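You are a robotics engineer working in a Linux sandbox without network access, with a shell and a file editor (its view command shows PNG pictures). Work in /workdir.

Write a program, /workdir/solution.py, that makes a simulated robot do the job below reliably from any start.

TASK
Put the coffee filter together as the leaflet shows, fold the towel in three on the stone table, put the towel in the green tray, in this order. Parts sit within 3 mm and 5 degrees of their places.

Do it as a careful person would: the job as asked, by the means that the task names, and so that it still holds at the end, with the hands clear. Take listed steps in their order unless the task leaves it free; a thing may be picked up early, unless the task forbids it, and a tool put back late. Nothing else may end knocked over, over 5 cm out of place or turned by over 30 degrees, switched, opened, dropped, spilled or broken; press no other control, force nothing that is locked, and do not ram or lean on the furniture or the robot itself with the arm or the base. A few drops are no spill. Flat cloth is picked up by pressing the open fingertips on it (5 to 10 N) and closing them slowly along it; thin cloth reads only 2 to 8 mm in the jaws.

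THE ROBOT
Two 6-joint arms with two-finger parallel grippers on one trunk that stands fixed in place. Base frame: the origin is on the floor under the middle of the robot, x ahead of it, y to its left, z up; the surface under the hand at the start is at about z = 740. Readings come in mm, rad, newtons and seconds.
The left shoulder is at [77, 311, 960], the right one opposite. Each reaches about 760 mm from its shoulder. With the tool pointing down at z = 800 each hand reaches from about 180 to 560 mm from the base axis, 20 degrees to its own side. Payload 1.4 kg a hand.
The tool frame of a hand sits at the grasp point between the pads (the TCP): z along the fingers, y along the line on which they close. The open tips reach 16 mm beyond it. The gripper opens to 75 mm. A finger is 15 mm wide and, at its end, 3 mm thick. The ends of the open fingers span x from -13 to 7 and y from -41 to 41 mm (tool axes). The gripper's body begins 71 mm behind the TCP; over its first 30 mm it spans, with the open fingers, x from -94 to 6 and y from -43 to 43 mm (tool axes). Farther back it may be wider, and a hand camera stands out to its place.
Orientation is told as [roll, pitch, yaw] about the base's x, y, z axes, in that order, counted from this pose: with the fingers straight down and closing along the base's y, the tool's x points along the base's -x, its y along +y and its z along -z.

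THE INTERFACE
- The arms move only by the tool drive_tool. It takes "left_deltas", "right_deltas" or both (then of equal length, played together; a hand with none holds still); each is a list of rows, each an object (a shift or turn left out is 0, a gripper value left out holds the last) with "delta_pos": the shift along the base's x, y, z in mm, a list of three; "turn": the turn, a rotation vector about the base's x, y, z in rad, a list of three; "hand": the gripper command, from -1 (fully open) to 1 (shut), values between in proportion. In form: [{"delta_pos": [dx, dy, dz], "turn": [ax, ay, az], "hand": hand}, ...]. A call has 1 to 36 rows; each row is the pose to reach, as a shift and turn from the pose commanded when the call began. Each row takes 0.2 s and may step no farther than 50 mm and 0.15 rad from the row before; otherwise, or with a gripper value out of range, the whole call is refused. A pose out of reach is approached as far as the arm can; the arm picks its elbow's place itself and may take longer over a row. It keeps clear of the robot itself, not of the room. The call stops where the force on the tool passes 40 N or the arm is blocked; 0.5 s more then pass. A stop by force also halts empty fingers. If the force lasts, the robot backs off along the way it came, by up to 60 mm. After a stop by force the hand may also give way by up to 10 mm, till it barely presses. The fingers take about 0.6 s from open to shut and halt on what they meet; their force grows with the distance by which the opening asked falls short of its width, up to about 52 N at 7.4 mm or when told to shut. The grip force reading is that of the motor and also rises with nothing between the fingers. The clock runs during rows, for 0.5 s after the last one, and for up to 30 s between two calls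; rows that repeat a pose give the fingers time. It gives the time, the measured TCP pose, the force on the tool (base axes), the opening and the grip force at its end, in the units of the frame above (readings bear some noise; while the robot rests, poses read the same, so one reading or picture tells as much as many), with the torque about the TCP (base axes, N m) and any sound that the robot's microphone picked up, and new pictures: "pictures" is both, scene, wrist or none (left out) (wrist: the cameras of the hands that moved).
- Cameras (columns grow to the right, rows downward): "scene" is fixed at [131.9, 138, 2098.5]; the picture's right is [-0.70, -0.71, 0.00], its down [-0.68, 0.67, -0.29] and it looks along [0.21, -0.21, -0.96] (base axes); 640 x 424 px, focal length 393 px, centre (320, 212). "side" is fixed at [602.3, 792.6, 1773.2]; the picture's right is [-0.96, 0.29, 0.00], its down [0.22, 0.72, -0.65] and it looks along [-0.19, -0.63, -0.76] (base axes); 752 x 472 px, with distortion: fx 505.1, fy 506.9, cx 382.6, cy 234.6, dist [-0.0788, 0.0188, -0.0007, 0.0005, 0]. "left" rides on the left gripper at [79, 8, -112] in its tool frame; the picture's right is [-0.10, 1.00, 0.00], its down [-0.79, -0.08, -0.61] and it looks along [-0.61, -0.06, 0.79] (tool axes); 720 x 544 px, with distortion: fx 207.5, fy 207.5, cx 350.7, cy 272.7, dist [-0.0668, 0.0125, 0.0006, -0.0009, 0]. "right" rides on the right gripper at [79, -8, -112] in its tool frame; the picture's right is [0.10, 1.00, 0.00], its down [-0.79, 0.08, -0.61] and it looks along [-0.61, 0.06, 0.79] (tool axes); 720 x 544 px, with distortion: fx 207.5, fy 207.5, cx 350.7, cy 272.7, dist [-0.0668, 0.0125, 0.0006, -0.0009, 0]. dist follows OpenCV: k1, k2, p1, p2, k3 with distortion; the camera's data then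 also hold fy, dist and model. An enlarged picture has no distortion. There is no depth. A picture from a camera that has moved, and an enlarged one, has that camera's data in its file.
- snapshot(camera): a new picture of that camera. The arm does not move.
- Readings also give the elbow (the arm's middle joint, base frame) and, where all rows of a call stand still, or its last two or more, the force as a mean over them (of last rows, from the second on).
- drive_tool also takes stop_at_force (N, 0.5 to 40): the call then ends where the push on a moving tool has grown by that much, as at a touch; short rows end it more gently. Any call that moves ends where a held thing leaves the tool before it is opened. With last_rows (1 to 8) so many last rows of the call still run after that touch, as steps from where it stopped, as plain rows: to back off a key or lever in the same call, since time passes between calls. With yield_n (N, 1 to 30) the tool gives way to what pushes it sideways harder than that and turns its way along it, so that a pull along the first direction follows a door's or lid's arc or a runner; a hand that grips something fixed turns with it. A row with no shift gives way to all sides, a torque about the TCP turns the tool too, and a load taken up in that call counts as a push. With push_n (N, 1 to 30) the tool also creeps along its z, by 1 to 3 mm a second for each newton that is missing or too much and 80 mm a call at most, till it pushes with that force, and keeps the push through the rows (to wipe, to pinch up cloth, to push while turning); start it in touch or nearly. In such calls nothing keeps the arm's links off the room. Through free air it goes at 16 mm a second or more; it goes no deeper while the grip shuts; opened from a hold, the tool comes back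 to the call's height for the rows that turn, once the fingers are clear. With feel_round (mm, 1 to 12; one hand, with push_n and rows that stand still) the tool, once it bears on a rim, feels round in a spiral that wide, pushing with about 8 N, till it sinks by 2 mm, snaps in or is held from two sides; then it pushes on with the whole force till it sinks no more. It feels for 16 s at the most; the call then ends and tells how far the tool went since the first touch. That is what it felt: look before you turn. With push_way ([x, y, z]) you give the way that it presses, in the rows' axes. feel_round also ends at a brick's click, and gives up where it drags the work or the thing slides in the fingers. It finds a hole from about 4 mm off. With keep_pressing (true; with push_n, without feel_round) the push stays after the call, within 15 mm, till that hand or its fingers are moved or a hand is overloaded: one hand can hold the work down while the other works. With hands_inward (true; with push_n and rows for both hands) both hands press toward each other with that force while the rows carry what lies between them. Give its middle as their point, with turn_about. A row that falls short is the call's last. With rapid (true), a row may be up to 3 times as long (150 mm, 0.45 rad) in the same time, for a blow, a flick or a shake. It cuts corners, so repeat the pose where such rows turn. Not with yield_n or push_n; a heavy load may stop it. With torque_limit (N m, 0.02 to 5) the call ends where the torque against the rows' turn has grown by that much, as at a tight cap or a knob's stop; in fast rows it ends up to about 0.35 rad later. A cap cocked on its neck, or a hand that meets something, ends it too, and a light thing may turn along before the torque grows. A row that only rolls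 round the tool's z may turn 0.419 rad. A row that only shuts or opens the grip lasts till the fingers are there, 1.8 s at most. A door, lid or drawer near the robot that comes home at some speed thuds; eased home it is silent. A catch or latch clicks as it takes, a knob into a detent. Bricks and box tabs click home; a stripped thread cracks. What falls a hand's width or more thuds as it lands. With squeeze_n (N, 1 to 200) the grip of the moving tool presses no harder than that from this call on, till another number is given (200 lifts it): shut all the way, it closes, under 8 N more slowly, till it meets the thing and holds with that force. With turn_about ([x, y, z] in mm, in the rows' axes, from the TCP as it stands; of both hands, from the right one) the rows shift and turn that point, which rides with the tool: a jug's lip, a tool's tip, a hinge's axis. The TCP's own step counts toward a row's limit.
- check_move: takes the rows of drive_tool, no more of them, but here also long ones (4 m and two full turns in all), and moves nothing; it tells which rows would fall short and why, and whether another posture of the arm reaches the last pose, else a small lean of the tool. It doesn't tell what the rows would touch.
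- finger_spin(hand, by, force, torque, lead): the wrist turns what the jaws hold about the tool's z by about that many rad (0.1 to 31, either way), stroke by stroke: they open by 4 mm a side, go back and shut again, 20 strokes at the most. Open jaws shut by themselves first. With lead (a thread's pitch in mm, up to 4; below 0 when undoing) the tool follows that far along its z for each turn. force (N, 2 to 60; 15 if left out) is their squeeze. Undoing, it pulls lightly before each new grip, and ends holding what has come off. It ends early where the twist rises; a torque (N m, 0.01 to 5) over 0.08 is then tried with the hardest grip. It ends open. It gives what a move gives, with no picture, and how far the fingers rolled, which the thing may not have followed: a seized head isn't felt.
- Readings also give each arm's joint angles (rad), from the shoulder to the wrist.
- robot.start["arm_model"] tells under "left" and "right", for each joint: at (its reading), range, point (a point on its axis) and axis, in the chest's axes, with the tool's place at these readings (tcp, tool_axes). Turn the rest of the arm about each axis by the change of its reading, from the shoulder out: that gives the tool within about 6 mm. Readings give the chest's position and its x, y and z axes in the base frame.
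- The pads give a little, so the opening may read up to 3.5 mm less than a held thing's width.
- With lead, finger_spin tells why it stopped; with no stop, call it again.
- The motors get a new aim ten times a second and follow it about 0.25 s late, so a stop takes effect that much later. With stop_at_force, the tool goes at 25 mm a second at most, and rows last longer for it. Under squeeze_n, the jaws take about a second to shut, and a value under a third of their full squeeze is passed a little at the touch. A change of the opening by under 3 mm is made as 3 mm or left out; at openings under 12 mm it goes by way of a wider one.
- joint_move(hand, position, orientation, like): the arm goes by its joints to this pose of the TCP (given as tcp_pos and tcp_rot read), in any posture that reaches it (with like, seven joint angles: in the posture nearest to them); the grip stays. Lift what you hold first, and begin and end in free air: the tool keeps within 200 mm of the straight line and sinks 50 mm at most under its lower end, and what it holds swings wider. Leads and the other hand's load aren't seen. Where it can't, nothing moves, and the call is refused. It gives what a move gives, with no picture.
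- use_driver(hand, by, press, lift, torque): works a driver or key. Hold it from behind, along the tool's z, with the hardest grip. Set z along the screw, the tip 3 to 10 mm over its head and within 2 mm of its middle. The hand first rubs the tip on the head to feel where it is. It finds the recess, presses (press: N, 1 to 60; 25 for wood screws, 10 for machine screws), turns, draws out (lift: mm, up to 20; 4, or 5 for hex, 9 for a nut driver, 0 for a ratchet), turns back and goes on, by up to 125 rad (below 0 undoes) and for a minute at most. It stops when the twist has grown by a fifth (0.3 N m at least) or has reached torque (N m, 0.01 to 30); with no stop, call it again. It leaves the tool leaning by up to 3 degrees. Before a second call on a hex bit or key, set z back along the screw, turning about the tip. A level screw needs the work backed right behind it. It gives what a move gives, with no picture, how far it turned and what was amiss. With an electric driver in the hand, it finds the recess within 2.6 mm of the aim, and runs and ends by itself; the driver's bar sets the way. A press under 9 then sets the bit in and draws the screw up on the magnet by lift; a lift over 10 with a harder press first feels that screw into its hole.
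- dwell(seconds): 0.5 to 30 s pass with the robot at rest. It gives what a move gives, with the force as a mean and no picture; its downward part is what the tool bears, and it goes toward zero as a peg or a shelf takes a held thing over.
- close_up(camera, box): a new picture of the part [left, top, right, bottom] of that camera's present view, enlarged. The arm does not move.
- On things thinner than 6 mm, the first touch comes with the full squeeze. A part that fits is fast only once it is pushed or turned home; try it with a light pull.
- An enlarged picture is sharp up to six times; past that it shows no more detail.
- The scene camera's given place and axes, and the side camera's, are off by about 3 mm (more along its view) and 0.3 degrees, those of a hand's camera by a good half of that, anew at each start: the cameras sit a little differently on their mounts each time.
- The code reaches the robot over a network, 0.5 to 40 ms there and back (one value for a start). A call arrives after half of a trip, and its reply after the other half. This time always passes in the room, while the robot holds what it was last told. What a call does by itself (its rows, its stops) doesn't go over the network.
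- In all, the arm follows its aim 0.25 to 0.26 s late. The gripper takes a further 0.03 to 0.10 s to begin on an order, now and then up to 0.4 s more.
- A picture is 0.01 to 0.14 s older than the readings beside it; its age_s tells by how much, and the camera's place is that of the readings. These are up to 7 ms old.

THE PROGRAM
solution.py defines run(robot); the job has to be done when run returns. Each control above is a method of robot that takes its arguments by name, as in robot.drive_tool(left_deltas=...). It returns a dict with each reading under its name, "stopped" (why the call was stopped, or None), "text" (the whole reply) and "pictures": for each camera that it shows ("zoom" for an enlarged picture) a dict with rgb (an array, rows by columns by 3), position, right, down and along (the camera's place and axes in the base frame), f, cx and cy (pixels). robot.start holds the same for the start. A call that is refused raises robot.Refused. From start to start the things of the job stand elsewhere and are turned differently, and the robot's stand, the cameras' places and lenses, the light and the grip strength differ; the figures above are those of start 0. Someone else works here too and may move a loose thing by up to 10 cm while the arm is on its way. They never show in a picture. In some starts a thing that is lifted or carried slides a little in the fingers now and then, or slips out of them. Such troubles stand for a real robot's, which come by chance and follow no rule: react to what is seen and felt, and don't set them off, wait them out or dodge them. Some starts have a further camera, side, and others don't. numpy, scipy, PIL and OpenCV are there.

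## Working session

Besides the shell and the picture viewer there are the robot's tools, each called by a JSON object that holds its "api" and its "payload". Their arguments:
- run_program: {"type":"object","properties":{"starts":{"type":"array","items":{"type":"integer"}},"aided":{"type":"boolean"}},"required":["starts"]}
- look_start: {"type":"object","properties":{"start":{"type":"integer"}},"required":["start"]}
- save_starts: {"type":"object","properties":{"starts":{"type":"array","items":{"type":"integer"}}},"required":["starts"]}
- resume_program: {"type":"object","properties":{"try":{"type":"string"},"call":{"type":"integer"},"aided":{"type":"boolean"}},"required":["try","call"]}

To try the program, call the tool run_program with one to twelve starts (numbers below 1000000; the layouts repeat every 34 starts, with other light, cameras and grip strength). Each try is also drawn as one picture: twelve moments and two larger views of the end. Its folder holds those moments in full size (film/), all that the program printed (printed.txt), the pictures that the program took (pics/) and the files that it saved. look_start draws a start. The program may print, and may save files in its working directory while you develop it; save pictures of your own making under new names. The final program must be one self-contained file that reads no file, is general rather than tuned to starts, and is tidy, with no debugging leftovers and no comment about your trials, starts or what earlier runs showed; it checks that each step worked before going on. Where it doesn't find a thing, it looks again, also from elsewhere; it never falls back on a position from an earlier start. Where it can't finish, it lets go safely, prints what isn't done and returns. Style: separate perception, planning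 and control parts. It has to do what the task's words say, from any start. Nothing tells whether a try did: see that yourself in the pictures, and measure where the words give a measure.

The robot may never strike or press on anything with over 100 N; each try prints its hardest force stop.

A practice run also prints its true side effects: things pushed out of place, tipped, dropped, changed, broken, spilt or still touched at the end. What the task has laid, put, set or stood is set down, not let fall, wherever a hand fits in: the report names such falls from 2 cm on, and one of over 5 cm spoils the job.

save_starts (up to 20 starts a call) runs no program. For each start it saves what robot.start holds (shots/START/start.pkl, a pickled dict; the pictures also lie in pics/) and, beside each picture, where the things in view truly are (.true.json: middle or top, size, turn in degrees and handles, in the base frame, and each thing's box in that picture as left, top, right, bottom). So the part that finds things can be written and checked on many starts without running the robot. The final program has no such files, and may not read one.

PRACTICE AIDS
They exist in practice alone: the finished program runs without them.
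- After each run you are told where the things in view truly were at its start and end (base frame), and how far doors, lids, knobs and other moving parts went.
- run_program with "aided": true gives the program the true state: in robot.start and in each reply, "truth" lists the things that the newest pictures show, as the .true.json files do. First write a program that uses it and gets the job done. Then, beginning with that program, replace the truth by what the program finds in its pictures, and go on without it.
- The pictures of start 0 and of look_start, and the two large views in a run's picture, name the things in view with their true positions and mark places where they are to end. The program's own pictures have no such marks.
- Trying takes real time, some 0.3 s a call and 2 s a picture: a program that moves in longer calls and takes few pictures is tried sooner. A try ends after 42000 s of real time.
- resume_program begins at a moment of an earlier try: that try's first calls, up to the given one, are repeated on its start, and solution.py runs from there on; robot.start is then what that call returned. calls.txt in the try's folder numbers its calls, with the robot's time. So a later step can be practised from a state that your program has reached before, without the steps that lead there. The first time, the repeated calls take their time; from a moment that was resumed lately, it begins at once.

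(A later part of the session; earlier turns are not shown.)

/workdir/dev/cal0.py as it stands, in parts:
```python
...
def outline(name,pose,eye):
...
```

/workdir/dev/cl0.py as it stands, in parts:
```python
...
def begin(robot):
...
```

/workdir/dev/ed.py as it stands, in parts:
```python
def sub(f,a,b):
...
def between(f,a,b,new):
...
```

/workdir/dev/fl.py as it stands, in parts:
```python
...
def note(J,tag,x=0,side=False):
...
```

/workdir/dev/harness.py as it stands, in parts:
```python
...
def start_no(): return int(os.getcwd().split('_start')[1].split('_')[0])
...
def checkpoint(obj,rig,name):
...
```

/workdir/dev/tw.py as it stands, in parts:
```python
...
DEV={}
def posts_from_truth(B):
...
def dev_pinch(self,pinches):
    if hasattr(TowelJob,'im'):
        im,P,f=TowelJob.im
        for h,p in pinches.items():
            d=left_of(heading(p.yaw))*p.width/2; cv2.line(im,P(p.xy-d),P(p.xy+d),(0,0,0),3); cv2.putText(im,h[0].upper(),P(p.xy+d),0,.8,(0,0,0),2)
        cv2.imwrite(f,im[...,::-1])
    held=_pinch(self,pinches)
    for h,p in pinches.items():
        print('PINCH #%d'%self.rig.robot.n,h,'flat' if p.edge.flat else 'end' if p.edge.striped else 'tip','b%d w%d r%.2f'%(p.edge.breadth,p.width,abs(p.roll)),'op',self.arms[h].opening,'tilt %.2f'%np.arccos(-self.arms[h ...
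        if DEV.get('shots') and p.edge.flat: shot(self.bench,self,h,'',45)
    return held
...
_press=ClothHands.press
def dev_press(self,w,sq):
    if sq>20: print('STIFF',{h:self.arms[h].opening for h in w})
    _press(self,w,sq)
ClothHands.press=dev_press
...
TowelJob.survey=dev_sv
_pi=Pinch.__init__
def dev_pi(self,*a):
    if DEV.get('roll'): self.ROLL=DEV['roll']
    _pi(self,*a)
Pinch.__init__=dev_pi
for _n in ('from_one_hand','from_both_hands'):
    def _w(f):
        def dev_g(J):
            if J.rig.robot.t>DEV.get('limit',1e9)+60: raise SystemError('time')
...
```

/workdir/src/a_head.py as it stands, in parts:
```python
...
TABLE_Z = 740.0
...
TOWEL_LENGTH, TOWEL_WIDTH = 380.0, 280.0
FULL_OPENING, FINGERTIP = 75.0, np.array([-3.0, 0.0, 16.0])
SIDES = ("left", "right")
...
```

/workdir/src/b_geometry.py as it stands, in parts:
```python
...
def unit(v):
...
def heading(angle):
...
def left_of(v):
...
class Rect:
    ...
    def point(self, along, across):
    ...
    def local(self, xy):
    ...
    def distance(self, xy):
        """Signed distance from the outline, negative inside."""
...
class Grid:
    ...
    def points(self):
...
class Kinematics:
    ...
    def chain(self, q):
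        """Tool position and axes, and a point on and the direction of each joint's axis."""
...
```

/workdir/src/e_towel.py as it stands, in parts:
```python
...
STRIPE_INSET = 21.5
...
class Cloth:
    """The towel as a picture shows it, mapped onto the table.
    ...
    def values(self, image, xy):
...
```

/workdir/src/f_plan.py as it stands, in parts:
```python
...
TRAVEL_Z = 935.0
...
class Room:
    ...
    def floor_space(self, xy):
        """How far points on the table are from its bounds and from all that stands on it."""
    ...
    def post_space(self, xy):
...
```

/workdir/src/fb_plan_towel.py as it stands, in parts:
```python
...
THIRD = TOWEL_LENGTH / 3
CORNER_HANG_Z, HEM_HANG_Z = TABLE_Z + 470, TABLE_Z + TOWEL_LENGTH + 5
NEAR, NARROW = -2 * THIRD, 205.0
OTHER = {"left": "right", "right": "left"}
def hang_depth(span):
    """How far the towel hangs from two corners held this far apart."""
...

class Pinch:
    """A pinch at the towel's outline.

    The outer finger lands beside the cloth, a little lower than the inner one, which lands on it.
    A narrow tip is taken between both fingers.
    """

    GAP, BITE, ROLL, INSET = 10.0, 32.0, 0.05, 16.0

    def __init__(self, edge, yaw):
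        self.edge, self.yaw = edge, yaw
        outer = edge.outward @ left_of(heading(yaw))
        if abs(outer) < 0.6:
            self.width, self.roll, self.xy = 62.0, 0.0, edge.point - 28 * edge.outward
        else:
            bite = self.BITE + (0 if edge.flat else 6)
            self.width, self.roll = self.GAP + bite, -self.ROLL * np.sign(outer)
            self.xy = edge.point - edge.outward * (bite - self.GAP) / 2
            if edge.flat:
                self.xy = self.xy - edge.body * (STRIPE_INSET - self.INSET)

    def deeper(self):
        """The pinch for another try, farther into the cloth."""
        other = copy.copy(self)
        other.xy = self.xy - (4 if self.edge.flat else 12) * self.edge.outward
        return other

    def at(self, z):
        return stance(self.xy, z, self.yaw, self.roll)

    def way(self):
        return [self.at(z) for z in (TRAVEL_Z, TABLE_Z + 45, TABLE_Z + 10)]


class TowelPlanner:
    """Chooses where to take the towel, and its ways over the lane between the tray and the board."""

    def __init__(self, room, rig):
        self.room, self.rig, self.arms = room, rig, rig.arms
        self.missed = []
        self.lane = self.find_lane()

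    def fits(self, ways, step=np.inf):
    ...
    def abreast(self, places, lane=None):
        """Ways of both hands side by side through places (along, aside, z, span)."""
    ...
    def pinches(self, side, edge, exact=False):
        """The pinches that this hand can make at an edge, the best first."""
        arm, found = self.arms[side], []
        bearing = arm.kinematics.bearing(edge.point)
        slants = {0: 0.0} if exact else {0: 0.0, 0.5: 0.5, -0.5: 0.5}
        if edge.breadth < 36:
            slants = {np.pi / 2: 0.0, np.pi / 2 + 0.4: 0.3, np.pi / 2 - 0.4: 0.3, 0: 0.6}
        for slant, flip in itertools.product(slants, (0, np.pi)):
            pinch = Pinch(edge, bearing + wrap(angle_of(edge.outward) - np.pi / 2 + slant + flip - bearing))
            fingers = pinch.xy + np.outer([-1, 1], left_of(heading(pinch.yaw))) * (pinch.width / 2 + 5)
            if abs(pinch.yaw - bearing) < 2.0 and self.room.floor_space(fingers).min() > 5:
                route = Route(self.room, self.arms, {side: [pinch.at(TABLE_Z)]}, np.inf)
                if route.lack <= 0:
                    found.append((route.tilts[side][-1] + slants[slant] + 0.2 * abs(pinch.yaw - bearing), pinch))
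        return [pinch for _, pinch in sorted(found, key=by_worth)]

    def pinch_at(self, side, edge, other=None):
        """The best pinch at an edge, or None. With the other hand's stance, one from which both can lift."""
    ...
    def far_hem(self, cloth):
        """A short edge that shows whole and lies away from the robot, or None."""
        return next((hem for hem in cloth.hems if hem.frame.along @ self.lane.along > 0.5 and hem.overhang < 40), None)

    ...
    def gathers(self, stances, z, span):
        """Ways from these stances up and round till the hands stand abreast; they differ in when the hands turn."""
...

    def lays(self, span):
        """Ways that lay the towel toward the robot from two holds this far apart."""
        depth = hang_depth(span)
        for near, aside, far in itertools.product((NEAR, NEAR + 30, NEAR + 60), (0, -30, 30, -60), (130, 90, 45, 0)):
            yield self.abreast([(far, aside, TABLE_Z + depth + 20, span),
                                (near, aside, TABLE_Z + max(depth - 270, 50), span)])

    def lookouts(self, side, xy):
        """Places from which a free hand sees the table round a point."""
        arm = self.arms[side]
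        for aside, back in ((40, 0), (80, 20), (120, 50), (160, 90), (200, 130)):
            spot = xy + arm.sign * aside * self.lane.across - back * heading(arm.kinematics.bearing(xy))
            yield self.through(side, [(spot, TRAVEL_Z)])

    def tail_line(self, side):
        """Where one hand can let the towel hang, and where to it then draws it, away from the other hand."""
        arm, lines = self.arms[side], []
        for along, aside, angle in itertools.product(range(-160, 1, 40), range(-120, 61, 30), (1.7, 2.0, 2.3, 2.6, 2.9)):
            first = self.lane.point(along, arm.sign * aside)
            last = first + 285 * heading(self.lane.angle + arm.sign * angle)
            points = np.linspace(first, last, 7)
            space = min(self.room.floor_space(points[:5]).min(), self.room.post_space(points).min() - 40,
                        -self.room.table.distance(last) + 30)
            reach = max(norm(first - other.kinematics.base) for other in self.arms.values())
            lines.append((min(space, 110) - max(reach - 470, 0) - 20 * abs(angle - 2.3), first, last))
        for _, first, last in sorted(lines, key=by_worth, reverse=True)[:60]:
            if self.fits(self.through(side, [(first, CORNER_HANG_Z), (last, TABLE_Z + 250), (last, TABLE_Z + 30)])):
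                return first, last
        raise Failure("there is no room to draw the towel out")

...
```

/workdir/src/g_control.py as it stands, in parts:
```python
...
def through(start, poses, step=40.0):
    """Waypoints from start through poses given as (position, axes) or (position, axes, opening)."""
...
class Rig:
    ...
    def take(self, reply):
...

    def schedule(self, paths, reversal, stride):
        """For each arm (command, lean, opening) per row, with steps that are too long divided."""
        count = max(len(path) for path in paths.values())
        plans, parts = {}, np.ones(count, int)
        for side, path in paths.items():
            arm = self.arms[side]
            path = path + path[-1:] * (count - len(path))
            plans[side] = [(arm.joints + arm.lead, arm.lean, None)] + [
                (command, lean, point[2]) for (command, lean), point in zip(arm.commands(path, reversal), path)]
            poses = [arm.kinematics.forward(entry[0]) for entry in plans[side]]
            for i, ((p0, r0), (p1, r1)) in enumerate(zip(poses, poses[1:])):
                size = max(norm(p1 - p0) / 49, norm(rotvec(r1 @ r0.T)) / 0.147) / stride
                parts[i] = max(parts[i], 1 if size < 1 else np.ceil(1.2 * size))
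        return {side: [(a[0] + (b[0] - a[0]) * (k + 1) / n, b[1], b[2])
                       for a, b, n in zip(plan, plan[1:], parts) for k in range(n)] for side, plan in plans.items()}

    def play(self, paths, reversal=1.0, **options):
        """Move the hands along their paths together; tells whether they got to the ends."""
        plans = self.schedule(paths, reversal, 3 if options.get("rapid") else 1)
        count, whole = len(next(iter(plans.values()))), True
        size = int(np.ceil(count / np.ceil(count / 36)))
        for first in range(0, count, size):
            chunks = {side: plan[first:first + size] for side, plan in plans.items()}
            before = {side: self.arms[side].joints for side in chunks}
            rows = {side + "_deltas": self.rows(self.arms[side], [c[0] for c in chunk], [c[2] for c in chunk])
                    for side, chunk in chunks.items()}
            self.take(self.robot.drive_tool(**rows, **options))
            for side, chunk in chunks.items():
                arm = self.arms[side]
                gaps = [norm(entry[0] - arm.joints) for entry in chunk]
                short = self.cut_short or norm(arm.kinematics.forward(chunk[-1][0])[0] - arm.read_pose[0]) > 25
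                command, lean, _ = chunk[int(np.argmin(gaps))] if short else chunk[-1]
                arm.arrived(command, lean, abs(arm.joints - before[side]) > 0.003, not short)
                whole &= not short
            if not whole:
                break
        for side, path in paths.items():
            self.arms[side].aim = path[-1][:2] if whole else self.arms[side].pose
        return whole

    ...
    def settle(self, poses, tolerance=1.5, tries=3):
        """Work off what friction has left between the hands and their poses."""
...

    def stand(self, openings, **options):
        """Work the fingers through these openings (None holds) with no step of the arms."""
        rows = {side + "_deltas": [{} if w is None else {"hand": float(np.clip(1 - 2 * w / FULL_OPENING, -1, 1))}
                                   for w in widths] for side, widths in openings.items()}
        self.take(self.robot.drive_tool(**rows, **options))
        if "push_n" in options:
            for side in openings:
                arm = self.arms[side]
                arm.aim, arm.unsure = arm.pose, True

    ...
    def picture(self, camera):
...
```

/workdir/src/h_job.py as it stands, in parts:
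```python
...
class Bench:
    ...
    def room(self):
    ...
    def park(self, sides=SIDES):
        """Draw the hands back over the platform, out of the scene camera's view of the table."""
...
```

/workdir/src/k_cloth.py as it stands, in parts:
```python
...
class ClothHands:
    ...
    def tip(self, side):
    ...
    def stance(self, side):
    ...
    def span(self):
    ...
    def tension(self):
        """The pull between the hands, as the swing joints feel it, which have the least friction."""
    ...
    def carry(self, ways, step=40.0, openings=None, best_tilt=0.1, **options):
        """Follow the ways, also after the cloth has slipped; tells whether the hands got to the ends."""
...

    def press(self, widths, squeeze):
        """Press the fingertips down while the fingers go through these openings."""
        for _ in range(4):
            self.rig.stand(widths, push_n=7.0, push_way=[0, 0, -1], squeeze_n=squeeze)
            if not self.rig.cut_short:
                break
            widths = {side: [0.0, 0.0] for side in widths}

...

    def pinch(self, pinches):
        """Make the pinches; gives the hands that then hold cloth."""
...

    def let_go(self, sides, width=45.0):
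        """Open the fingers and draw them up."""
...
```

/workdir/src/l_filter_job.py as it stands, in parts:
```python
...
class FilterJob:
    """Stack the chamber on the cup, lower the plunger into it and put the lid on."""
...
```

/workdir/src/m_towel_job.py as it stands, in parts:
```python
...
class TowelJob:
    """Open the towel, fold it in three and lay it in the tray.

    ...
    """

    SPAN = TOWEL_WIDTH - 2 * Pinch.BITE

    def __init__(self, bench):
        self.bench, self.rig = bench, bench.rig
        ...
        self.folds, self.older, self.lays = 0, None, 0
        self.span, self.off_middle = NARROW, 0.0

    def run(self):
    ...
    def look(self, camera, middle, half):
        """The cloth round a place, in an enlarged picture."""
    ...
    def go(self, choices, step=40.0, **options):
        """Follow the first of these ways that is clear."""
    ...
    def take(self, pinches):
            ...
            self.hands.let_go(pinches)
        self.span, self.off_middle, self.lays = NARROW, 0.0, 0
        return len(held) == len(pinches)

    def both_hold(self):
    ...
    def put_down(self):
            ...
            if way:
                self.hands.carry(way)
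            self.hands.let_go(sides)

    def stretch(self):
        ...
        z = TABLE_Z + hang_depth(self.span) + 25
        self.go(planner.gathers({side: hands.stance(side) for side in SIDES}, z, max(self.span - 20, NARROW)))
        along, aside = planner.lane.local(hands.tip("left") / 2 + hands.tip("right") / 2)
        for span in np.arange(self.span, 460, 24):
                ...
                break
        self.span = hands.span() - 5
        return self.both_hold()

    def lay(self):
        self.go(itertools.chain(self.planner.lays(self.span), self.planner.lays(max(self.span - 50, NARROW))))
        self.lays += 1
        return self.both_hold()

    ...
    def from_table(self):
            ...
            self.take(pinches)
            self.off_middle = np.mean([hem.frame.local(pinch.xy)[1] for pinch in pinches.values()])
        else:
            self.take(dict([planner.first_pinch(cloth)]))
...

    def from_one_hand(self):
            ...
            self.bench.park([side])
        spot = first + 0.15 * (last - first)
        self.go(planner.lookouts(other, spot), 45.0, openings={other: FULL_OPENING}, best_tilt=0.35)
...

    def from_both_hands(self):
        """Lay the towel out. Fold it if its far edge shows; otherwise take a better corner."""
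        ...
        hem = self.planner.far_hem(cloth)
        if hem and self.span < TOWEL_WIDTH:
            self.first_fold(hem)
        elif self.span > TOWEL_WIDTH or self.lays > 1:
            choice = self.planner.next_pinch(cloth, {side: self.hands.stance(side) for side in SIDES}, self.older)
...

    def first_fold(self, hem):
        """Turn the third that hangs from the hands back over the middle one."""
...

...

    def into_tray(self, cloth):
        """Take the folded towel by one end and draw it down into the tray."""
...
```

```bash
cd /workdir/dev; cat ed.py; cat > /tmp/p1.py <<'E'
from ed import *
P='../src/fb_plan_towel.py'; M='../src/m_towel_job.py'; K='../src/k_cloth.py'; G='../src/g_control.py'
between(P,'class Pinch:','class TowelPlanner:','''class Pinch:
    """A pinch at the towel's outline.

    The inner finger lands on the cloth and stays there; the outer one lands beside the cloth, a little
    lower, and sweeps the edge up against it. A narrow tip is taken between both fingers.
    """

    GAP, BITE, ROLL, INSET, SWEEP = 8.0, 42.0, 0.06, 16.0, 1.0

    def __init__(self, edge, yaw):
        self.edge, self.yaw = edge, yaw
        jaws = left_of(heading(yaw))
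        if abs(edge.outward @ jaws) < 0.6:
            self.width, self.roll, self.sweep, self.xy = 62.0, 0.0, np.zeros(2), edge.point - 28 * edge.outward
        else:
            outer = np.sign(edge.outward @ jaws)
            self.width, self.roll = self.GAP + self.BITE, -self.ROLL * outer
            self.sweep = -outer * jaws * self.width / 2 * self.SWEEP * edge.flat
            self.xy = edge.point - outer * jaws * (self.BITE - self.GAP) / 2
            if edge.flat:
                self.xy = self.xy - edge.body * (STRIPE_INSET - self.INSET)

    def shifted(self, way):
        other = copy.copy(self)
        other.xy = self.xy + way
        return other

    def deeper(self):
        """The pinch for another try, farther into the cloth."""
        return self.shifted(-self.sweep / 2 * 0 - (8 if self.edge.flat else 12) * self.edge.outward)

    def at(self, z):
        return stance(self.xy, z, self.yaw, self.roll)

    def way(self):
        return [self.at(z) for z in (TRAVEL_Z, TABLE_Z + 45, TABLE_Z + 10)]


''')
sub(P,'''        slants = {0: 0.0} if exact else {0: 0.0, 0.5: 0.5, -0.5: 0.5}
''','''        slants = {0: 0.0} if exact or edge.flat else {0: 0.0, 0.5: 0.5, -0.5: 0.5}
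        if edge.flat and not exact:
            slants[0.5 * np.sign(edge.outward @ left_of(edge.body))] = 0.4
''')
sub(P,'''                    found.append((route.tilts[side][-1] + slants[slant] + 0.2 * abs(pinch.yaw - bearing), pinch))
''','''                    tilt = route.tilts[side][-1]
                    skid = 22 * max(tilt - 0.15, 0) * heading(pinch.yaw)
                    found.append((tilt + slants[slant] + 0.2 * abs(pinch.yaw - bearing), pinch.shifted(-skid)))
''')
sub(P,'if edge.breadth < 36:','if edge.breadth < 36 and not edge.flat:')
sub(P,'NEAR, NARROW = -2 * THIRD, 205.0','NEAR, NARROW, SHORT_SPAN = -2 * THIRD, 195.0, TOWEL_WIDTH + 25')
sub(P,'''hem.frame.along @ self.lane.along > 0.5 and''','''hem.frame.along @ self.lane.along > 0.8 and''')
between(P,'    def lays(self, span):','    def lookouts(','''    def lays(self, span):
        """Ways that lay the towel toward the robot from two holds this far apart, touching down at a slant."""
        depth = hang_depth(span)
        for near, low, aside, far in itertools.product((NEAR, NEAR + 30, NEAR + 60), (40, 100),
                                                       (0, -30, 30, -60, -90, -120), (130, 90, 45, 0)):
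            yield self.abreast([(far, aside, TABLE_Z + depth + 15, span),
                                (far - 120, aside, TABLE_Z + depth - 45, span),
                                (near, aside, TABLE_Z + max(depth - 270, low), span)])

''')
sub(P,'''            space = min(self.room.floor_space(points[:5]).min(), self.room.post_space(points).min() - 40,
                        -self.room.table.distance(last) + 30)
''','''            space = min(self.room.floor_space(points[:6]).min(), self.room.post_space(points).min() - 40,
                        -self.room.table.distance(last) + 10)
''')
# control
sub(G,'def schedule(self, paths, reversal, stride):','def schedule(self, paths, reversal):')
sub(G,' / 0.147) / stride',' / 0.147)')
sub(G,'self.schedule(paths, reversal, 3 if options.get("rapid") else 1)','self.schedule(paths, reversal)')
between(G,'    def stand(self, openings','        self.take(self.robot.drive_tool(**rows, **options))\n        if "push_n"','''    def stand(self, openings, shifts=None, **options):
        """Work the fingers through these openings (None holds), with no step of the arms but these small shifts."""
        rows = {side + "_deltas": [{} if w is None else {"hand": float(np.clip(1 - 2 * w / FULL_OPENING, -1, 1))}
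                                   for w in widths] for side, widths in openings.items()}
        for side in shifts or ():
            for row, shift in zip(rows[side + "_deltas"], shifts[side]):
                row["delta_pos"] = shift.tolist()
''')
between(K,'    def press(self','    def pinch(self','''    def press(self, widths, shifts, squeeze):
        """Press the fingertips down while the fingers go through these openings."""
        for _ in range(4):
            self.rig.stand(widths, shifts, push_n=7.0, push_way=[0, 0, -1], squeeze_n=squeeze)
            if not self.rig.cut_short:
                break
            widths, shifts = {side: [0.0, 0.0] for side in widths}, None

    def close(self, pinches):
        """Close the fingers slowly along the cloth, and harder where it has not yet folded up between them."""
        self.rig.settle({side: self.arms[side].aim for side in pinches}, 2.0, 1)
        shares = np.r_[0, 0, np.linspace(0, 1, 8)]
        self.press({side: pinch.width * (1 - shares) for side, pinch in pinches.items()},
                   {side: np.outer(np.r_[shares[1:], 1], at(pinch.sweep, 0)) for side, pinch in pinches.items()}, 15.0)
        stiff = [side for side in pinches if self.arms[side].opening > 8]
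        if stiff:
            self.press({side: [0.0] * 2 for side in stiff}, None, 32.0)

''')
# job
sub(M,'''    SPAN = TOWEL_WIDTH - 2 * Pinch.BITE

''','')
sub(M,'''        self.span, self.off_middle = NARROW, 0.0
''','''        self.span = NARROW
''')
sub(M,'self.span, self.off_middle, self.lays = NARROW, 0.0, 0','self.span, self.lays = NARROW, 0')
sub(M,'''            self.off_middle = np.mean([hem.frame.local(pinch.xy)[1] for pinch in pinches.values()])
''','')
sub(M,'self.span = hands.span() - 5','self.span = max(hands.span() - 10, NARROW)')
sub(M,'''        self.go(itertools.chain(self.planner.lays(self.span), self.planner.lays(max(self.span - 50, NARROW))))
''','''        spans = np.arange(self.span, NARROW - 1, -50)[:3]
        self.go(itertools.chain(*map(self.planner.lays, spans)), best_tilt=0.7 if self.span < SHORT_SPAN else 0.1)
''')
sub(M,'''        self.go(planner.gathers({side: hands.stance(side) for side in SIDES}, z, max(self.span - 20, NARROW)))
''','''        tilt = 0.7 if self.span < SHORT_SPAN else 0.1
        self.go(planner.gathers({side: hands.stance(side) for side in SIDES}, z, max(self.span - 20, NARROW)),
                best_tilt=tilt)
''')
sub(M,'''            hands.carry(way)
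            if hands.tension()''','''            hands.carry(way, best_tilt=tilt)
            if hands.tension()''')
between(M,'        spot = first + 0.15','    def from_both_hands','''        spot = first + 0.25 * (last - first)
        self.go(planner.lookouts(other, spot), 45.0, openings={other: FULL_OPENING}, best_tilt=0.35)
        cloth = self.look(other, spot, 180.0)
        pinch = cloth.tips and planner.pinch_at(other, cloth.tip(unit(first - last)), hands.stance(side) if keep else None)
        if pinch:
            self.take({other: pinch})
            self.span = length - 60 if keep else NARROW
        elif keep:
            self.bench.park([other])
            hands.carry(planner.through(side, [(last, TABLE_Z + 30)]))
            hands.let_go([side])

''')
sub(M,'''        if hem and self.span < TOWEL_WIDTH:
''','''        if hem and self.span < SHORT_SPAN:
''')
sub(M,'elif self.span > TOWEL_WIDTH or','elif self.span > SHORT_SPAN or')
between(M,'    def first_fold(','    def into_tray(','''    def fold(self, hem, places, lags):
        """Carry the hands straight across the towel through places (along, z) and lay their corners down."""
        frame, hands = hem.frame, self.hands
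        hands.carry({side: [stance(frame.point(along - lags[side], frame.local(hands.tip(side))[1]), z, frame.angle)
                            for along, z in places] for side in SIDES}, 25.0, best_tilt=0.3)
        done = self.both_hold()
        hands.let_go(SIDES)
        return done

    def first_fold(self, hem):
        """Turn the third that hangs from the hands back over the middle one."""
        alongs = {side: hem.frame.local(self.hands.tip(side))[0] for side in SIDES}
        end = -THIRD - Pinch.INSET - 12
        places = (NEAR + 35, TABLE_Z + 85), (end - 35, TABLE_Z + 42), (end, TABLE_Z + 12)
        self.folds = int(self.fold(hem, places, {side: along - min(alongs.values()) for side, along in alongs.items()}))

    def second_fold(self, hem, pinches):
        """Turn the far third toward the robot over the other two."""
        self.folds = 1
        if self.take(pinches):
            end = NEAR + Pinch.INSET + 15
            places = ((-Pinch.INSET - 18, TABLE_Z + 38), (-THIRD / 2 - 12, TABLE_Z + 78), (-THIRD, TABLE_Z + 96),
                      (-1.45 * THIRD, TABLE_Z + 80), (end + 20, TABLE_Z + 45), (end, TABLE_Z + 15))
            self.folds = 2 * self.fold(hem, places, dict.fromkeys(SIDES, 0.0))

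''')
sub('tw.py','''def dev_press(self,w,sq):
    if sq>20: print('STIFF',{h:self.arms[h].opening for h in w})
    _press(self,w,sq)''','''def dev_press(self,w,sh,sq):
    if sq>20: print('STIFF',{h:self.arms[h].opening for h in w})
    _press(self,w,sh,sq)''')
between('tw.py','_pi=Pinch.__init__','for _n in (','''_pi=Pinch.__init__
def dev_pi(self,edge,*a):
    if DEV.get('variants') and edge.flat:
        if not hasattr(edge,'v'): edge.v=DEV['rng'].integers(len(DEV['variants']))
        self.GAP,self.BITE,self.ROLL,self.SWEEP=DEV['variants'][edge.v]
    _pi(self,edge,*a)
Pinch.__init__=dev_pi
''')
sub('tw.py',"""'b%d w%d r%.2f'%(p.edge.breadth,p.width,abs(p.roll))""","""'V%s b%d w%d'%(getattr(p.edge,'v','-'),p.edge.breadth,p.width)""")
sub('tw.py','(self.tip(h)[:2]-p.xy)@','(self.tip(h)[:2]-p.xy-p.sweep)@')
E
python3 /tmp/p1.py
cat > e20.py <<'E'
def first_only(self,hem):
    DEV['n1']=DEV.get('n1',0)+1; return DEV['n1']>start_no()%3
Cloth.has_first_fold=first_only
def is_folded(self):
    DEV['n2']=DEV.get('n2',0)+1
    if DEV['n2']>1: raise SystemError('done')
    return True
Cloth.is_folded=is_folded
def run(robot):
    B=begin(robot); F=FD['J']=FilterJob(B)
    try: F.run()
    except Failure as e: print('FILTERFAIL',e); B.park(); B.rig.picture('scene'); posts_from_truth(B)
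    note(F,'END'); B.park(); checkpoint(B,B.rig,'filter'); DEV['limit']=B.rig.robot.t+300
    DEV['rng']=np.random.default_rng(start_no()); DEV['variants']=[(8,36,.07,1),(8,44,.06,1),(5,48,.06,0),(8,44,.02,1)]
    J=DEV['J']=TowelJob(B); J.run()
E
./mk.sh harness.py cl0.py cl1.py fl.py tw.py e20.py; python3 undefined.py; cat t19.py | cut -c1-200
```

```text
def sub(f,a,b):
    f='/workdir/src/'+f if '/' not in f else f
    s=open(f).read(); assert s.count(a)>=1,(f,a); open(f,'w').write(s.replace(a,b))
def between(f,a,b,new):
    f='/workdir/src/'+f if '/' not in f else f
    s=open(f).read(); i=s.index(a); j=s.index(b,i) if b else len(s); open(f,'w').write(s[:i]+new+s[j:])
name draw_cloth 2358
attrs {'ModuleType': 2251, 'snapshot': 2329, 'drive_tool': 1467, 'dwell': 1364, 'check_move': 1480, 'co_name': 2357, 'format_exc': 2446, 'f_code': 2357, 'extract_tb': 2404}
from off import *
for s in map(int,sys.argv[1:] or range(34)):
    T,rig,B,sc=setup(s); rig.is_clear=lambda p:True; t0=time.time()
    b=B.slab('board'); 
    P=TowelPlanner(B.room,rig)
    if P.lane is None: print(s,'no lane'); continue
    out=[s,P.lane.middle.round(),round(P.lane.angle,2),int(P.lane.width)]
    for h in SIDES:
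        try: f,l=P.tail_line(h); out+=[f.round(),l.round()]
        except Failure as e: out.append(str(e))
    try: h,p,w=P.tray_way(Rect(P.lane.point(-185,0),P.lane.angle+np.pi/2,280,125)); out+=[h,w[2].round(2),w[-1][:2].round()]
    except Failure as e: out.append(str(e))
    print(*out,'%.1fs'%(time.time()-t0))Traceback (most recent call last):
  File "/tmp/p1.py", line 1, in <module>
    from ed import *
ModuleNotFoundError: No module named 'ed'
```

```bash
cd /workdir/dev; sed -i "s#sub('tw.py'#sub('./tw.py'#; s#between('tw.py'#between('./tw.py'#" /tmp/p1.py; PYTHONPATH=. python3 /tmp/p1.py && ./mk.sh harness.py cl0.py cl1.py fl.py tw.py e20.py; python3 undefined.py; cat off.py S.py | cut -c1-220; python3 t19.py 0 2 4 5 6 7 8 11 12 13 15 16
```

```text
name draw_cloth 2381
attrs {'ModuleType': 2274, 'snapshot': 2352, 'drive_tool': 1480, 'dwell': 1374, 'check_move': 1493, 'co_name': 2380, 'format_exc': 2471, 'f_code': 2380, 'extract_tb': 2427}
from S import *
class R0:
    def __init__(s,st): s.start=st
def setup(s):
    T=truth(s); st=start(s); rig=Rig(R0(st)); B=Bench(rig)
    sc=View(st['pictures']['scene'])
    def slab(n,tn):
        if tn in T: return np.r_[T[tn]['centre'][:2],np.radians(T[tn]['yaw']+90)]
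        return find_slab(sc,n)
    B.slabs={'tray':slab('tray','green tray'),'board':slab('board','coffee filter board')}
    B.table=table_frame(B.slab("tray"),B.slab("board"))
    for h in SIDES: rig.arms[h].aim=B.rest_pose(h)
    posts=[(*T[n]['centre'][:2],32.,895. if 'cup' in n else 825.) for n in T if 'filter' in n and 'board' not in n]
    B.posts=posts
    return T,rig,B,sc
# loads the current src modules into one namespace:  from S import *
import glob as _g, json, os, pickle, sys, time, glob
for _f in sorted(_g.glob('/workdir/src/*.py')): exec(compile(open(_f).read(),_f,'exec'),globals())
np.set_printoptions(precision=2,suppress=True,linewidth=170)
def truth(s):
    th={}
    for f in glob.glob(f'/workdir/shots/{s%34}/pics/*.true.json'):
        for t in json.load(open(f))['things']: th[t['name']]=t
    return th
def start(s): return pickle.load(open(f'/workdir/shots/{s}/start.pkl','rb'))
def loadv(f):
    f=f[:-4] if f.endswith('.png') else f
    j=f+'.json' if os.path.exists(f+'.json') else os.path.join(os.path.dirname(f),'000_'+f.split('_')[-1]+'.json')
    c=json.load(open(j)); c['rgb']=cv2.imread(f+'.png')[:,:,::-1].copy(); return View(c)
def save_montage(ims,cols,W=None,f='/workdir/dev/m.png'):
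    if W: ims=[cv2.resize(i,(W,int(i.shape[0]*W/i.shape[1])),interpolation=cv2.INTER_AREA) for i in ims]
    ims=[np.dstack([i]*3) if i.ndim==2 else i for i in ims]
    H=max(i.shape[0] for i in ims); W=max(i.shape[1] for i in ims)
    ims=[np.pad(i,((0,H-i.shape[0]),(0,W-i.shape[1]),(0,0))) for i in ims]; ims+=[ims[0]*0]*(-len(ims)%cols)
    cv2.imwrite(f,np.vstack([np.hstack(ims[i:i+cols]) for i in range(0,len(ims),cols)])[:,:,::-1])
sys.modules['<run_path>']=sys.modules[__name__]
def scatter(x,y,c,title='',W=480):
    im=np.full((W,W,3),255,np.uint8); x,y=np.asarray(x,float),np.asarray(y,float)
    if not len(x): return im
    lo=np.array([x.min(),y.min()]); hi=np.array([x.max(),y.max()])+1e-6; P=lambda a,b:(int(35+(a-lo[0])/(hi[0]-lo[0])*(W-45)),int(W-25-(b-lo[1])/(hi[1]-lo[1])*(W-50)))
    for k in (0,1):
        st=10**np.floor(np.log10(hi[k]-lo[k])); st=st/5 if (hi[k]-lo[k])/st<2 else st/2 if (hi[k]-lo[k])/st<5 else st
        for t in np.arange(np.ceil(lo[k]/st)*st,hi[k],st):
            a,b=(P(t,lo[1]),P(t,hi[1])) if k==0 else (P(lo[0],t),P(hi[0],t)); cv2.line(im,a,b,(220,220,220)); cv2.putText(im,'%g'%round(t,4),(a[0]-12,W-8) if k==0 else (0,a[1]+4),0,.4,(0,0,0))
    for a,b,k in zip(x,y,np.broadcast_to(c,x.shape)): cv2.circle(im,P(a,b),2,[(0,0,255),(255,0,0),(0,160,0),(0,0,0)][int(k)],-1)
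    cv2.putText(im,title,(40,15),0,.5,(0,0,0)); return im
0 [511. -70.] -0.04 401 [474.  -9.] [200.  70.] [394.  -6.] [ 265. -260.] right [ 494.88 -436.72 1049.     -1.45    0.  ] [ 249. -467.] 0.1s
2 [548. -32.] -0.03 414 [428. -28.] [245. 190.] [390.  33.] [ 345. -249.] right [ 536.79 -393.85 1049.     -1.62    0.25] [ 289. -381.] 0.1s
4 [565.   4.] -0.06 410 [403. -16.] [226. 206.] [405.  13.] [ 272. -239.] right [ 541.88 -390.28 1049.     -1.69    0.5 ] [ 296. -360.] 0.1s
5 [571. -98.] 0.05 416 [408. -46.] [207. 156.] [408. -46.] [ 303. -311.] right [ 296.11 -523.82 1049.     -1.31    0.  ] [ 536. -460.] 0.1s
6 [594.  11.] -0.03 390 [433. -14.] [250. 204.] [436.  76.] [ 310. -180.] right [ 584.43 -275.93 1049.     -1.48    0.5 ] [ 337. -298.] 0.1s
7 [559. 104.] 0.01 403 [401. -18.] [279. 240.] [400.  42.] [ 213. -173.] right [ 562.79 -192.15 1049.     -1.52    0.5 ] [ 315. -205.] 0.1s
8 [578. -12.] 0.05 370 [416.  10.] [216. 214.] [415.  40.] [ 309. -224.] right [ 566.54 -289.12 1049.     -1.43    0.25] [ 321. -324.] 0.1s
11 [528. -71.] -0.02 402 [408. -68.] [224. 149.] [410.  -8.] [ 285. -264.] right [ 519.63 -408.54 1049.     -1.5     0.25] [ 272. -426.] 0.1s
12 [506.  37.] -0.07 376 [422. -18.] [247. 207.] [351. 108.] [ 215. -143.] right [ 486.98 -243.38 1049.     -1.55    0.5 ] [ 239. -248.] 0.1s
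13 [587.  41.] 0.04 410 [429.   5.] [231. 210.] [429.   5.] [ 247. -215.] right [ 595.54 -339.29 1049.     -1.82    0.5 ] [ 355. -279.] 0.1s
15 [575.  -1.] -0.05 414 [415.   6.] [235. 227.] [418.  66.] [ 287. -188.] right [ 560.18 -314.68 1049.     -1.68    0.5 ] [ 314. -289.] 0.1s
16 [568. -75.] -0.04 405 [410.  -9.] [228. 210.] [410.  -9.] [ 282. -264.] right [ 554.54 -409.88 1049.     -1.71    0.5 ] [ 309. -375.] 0.1s
```

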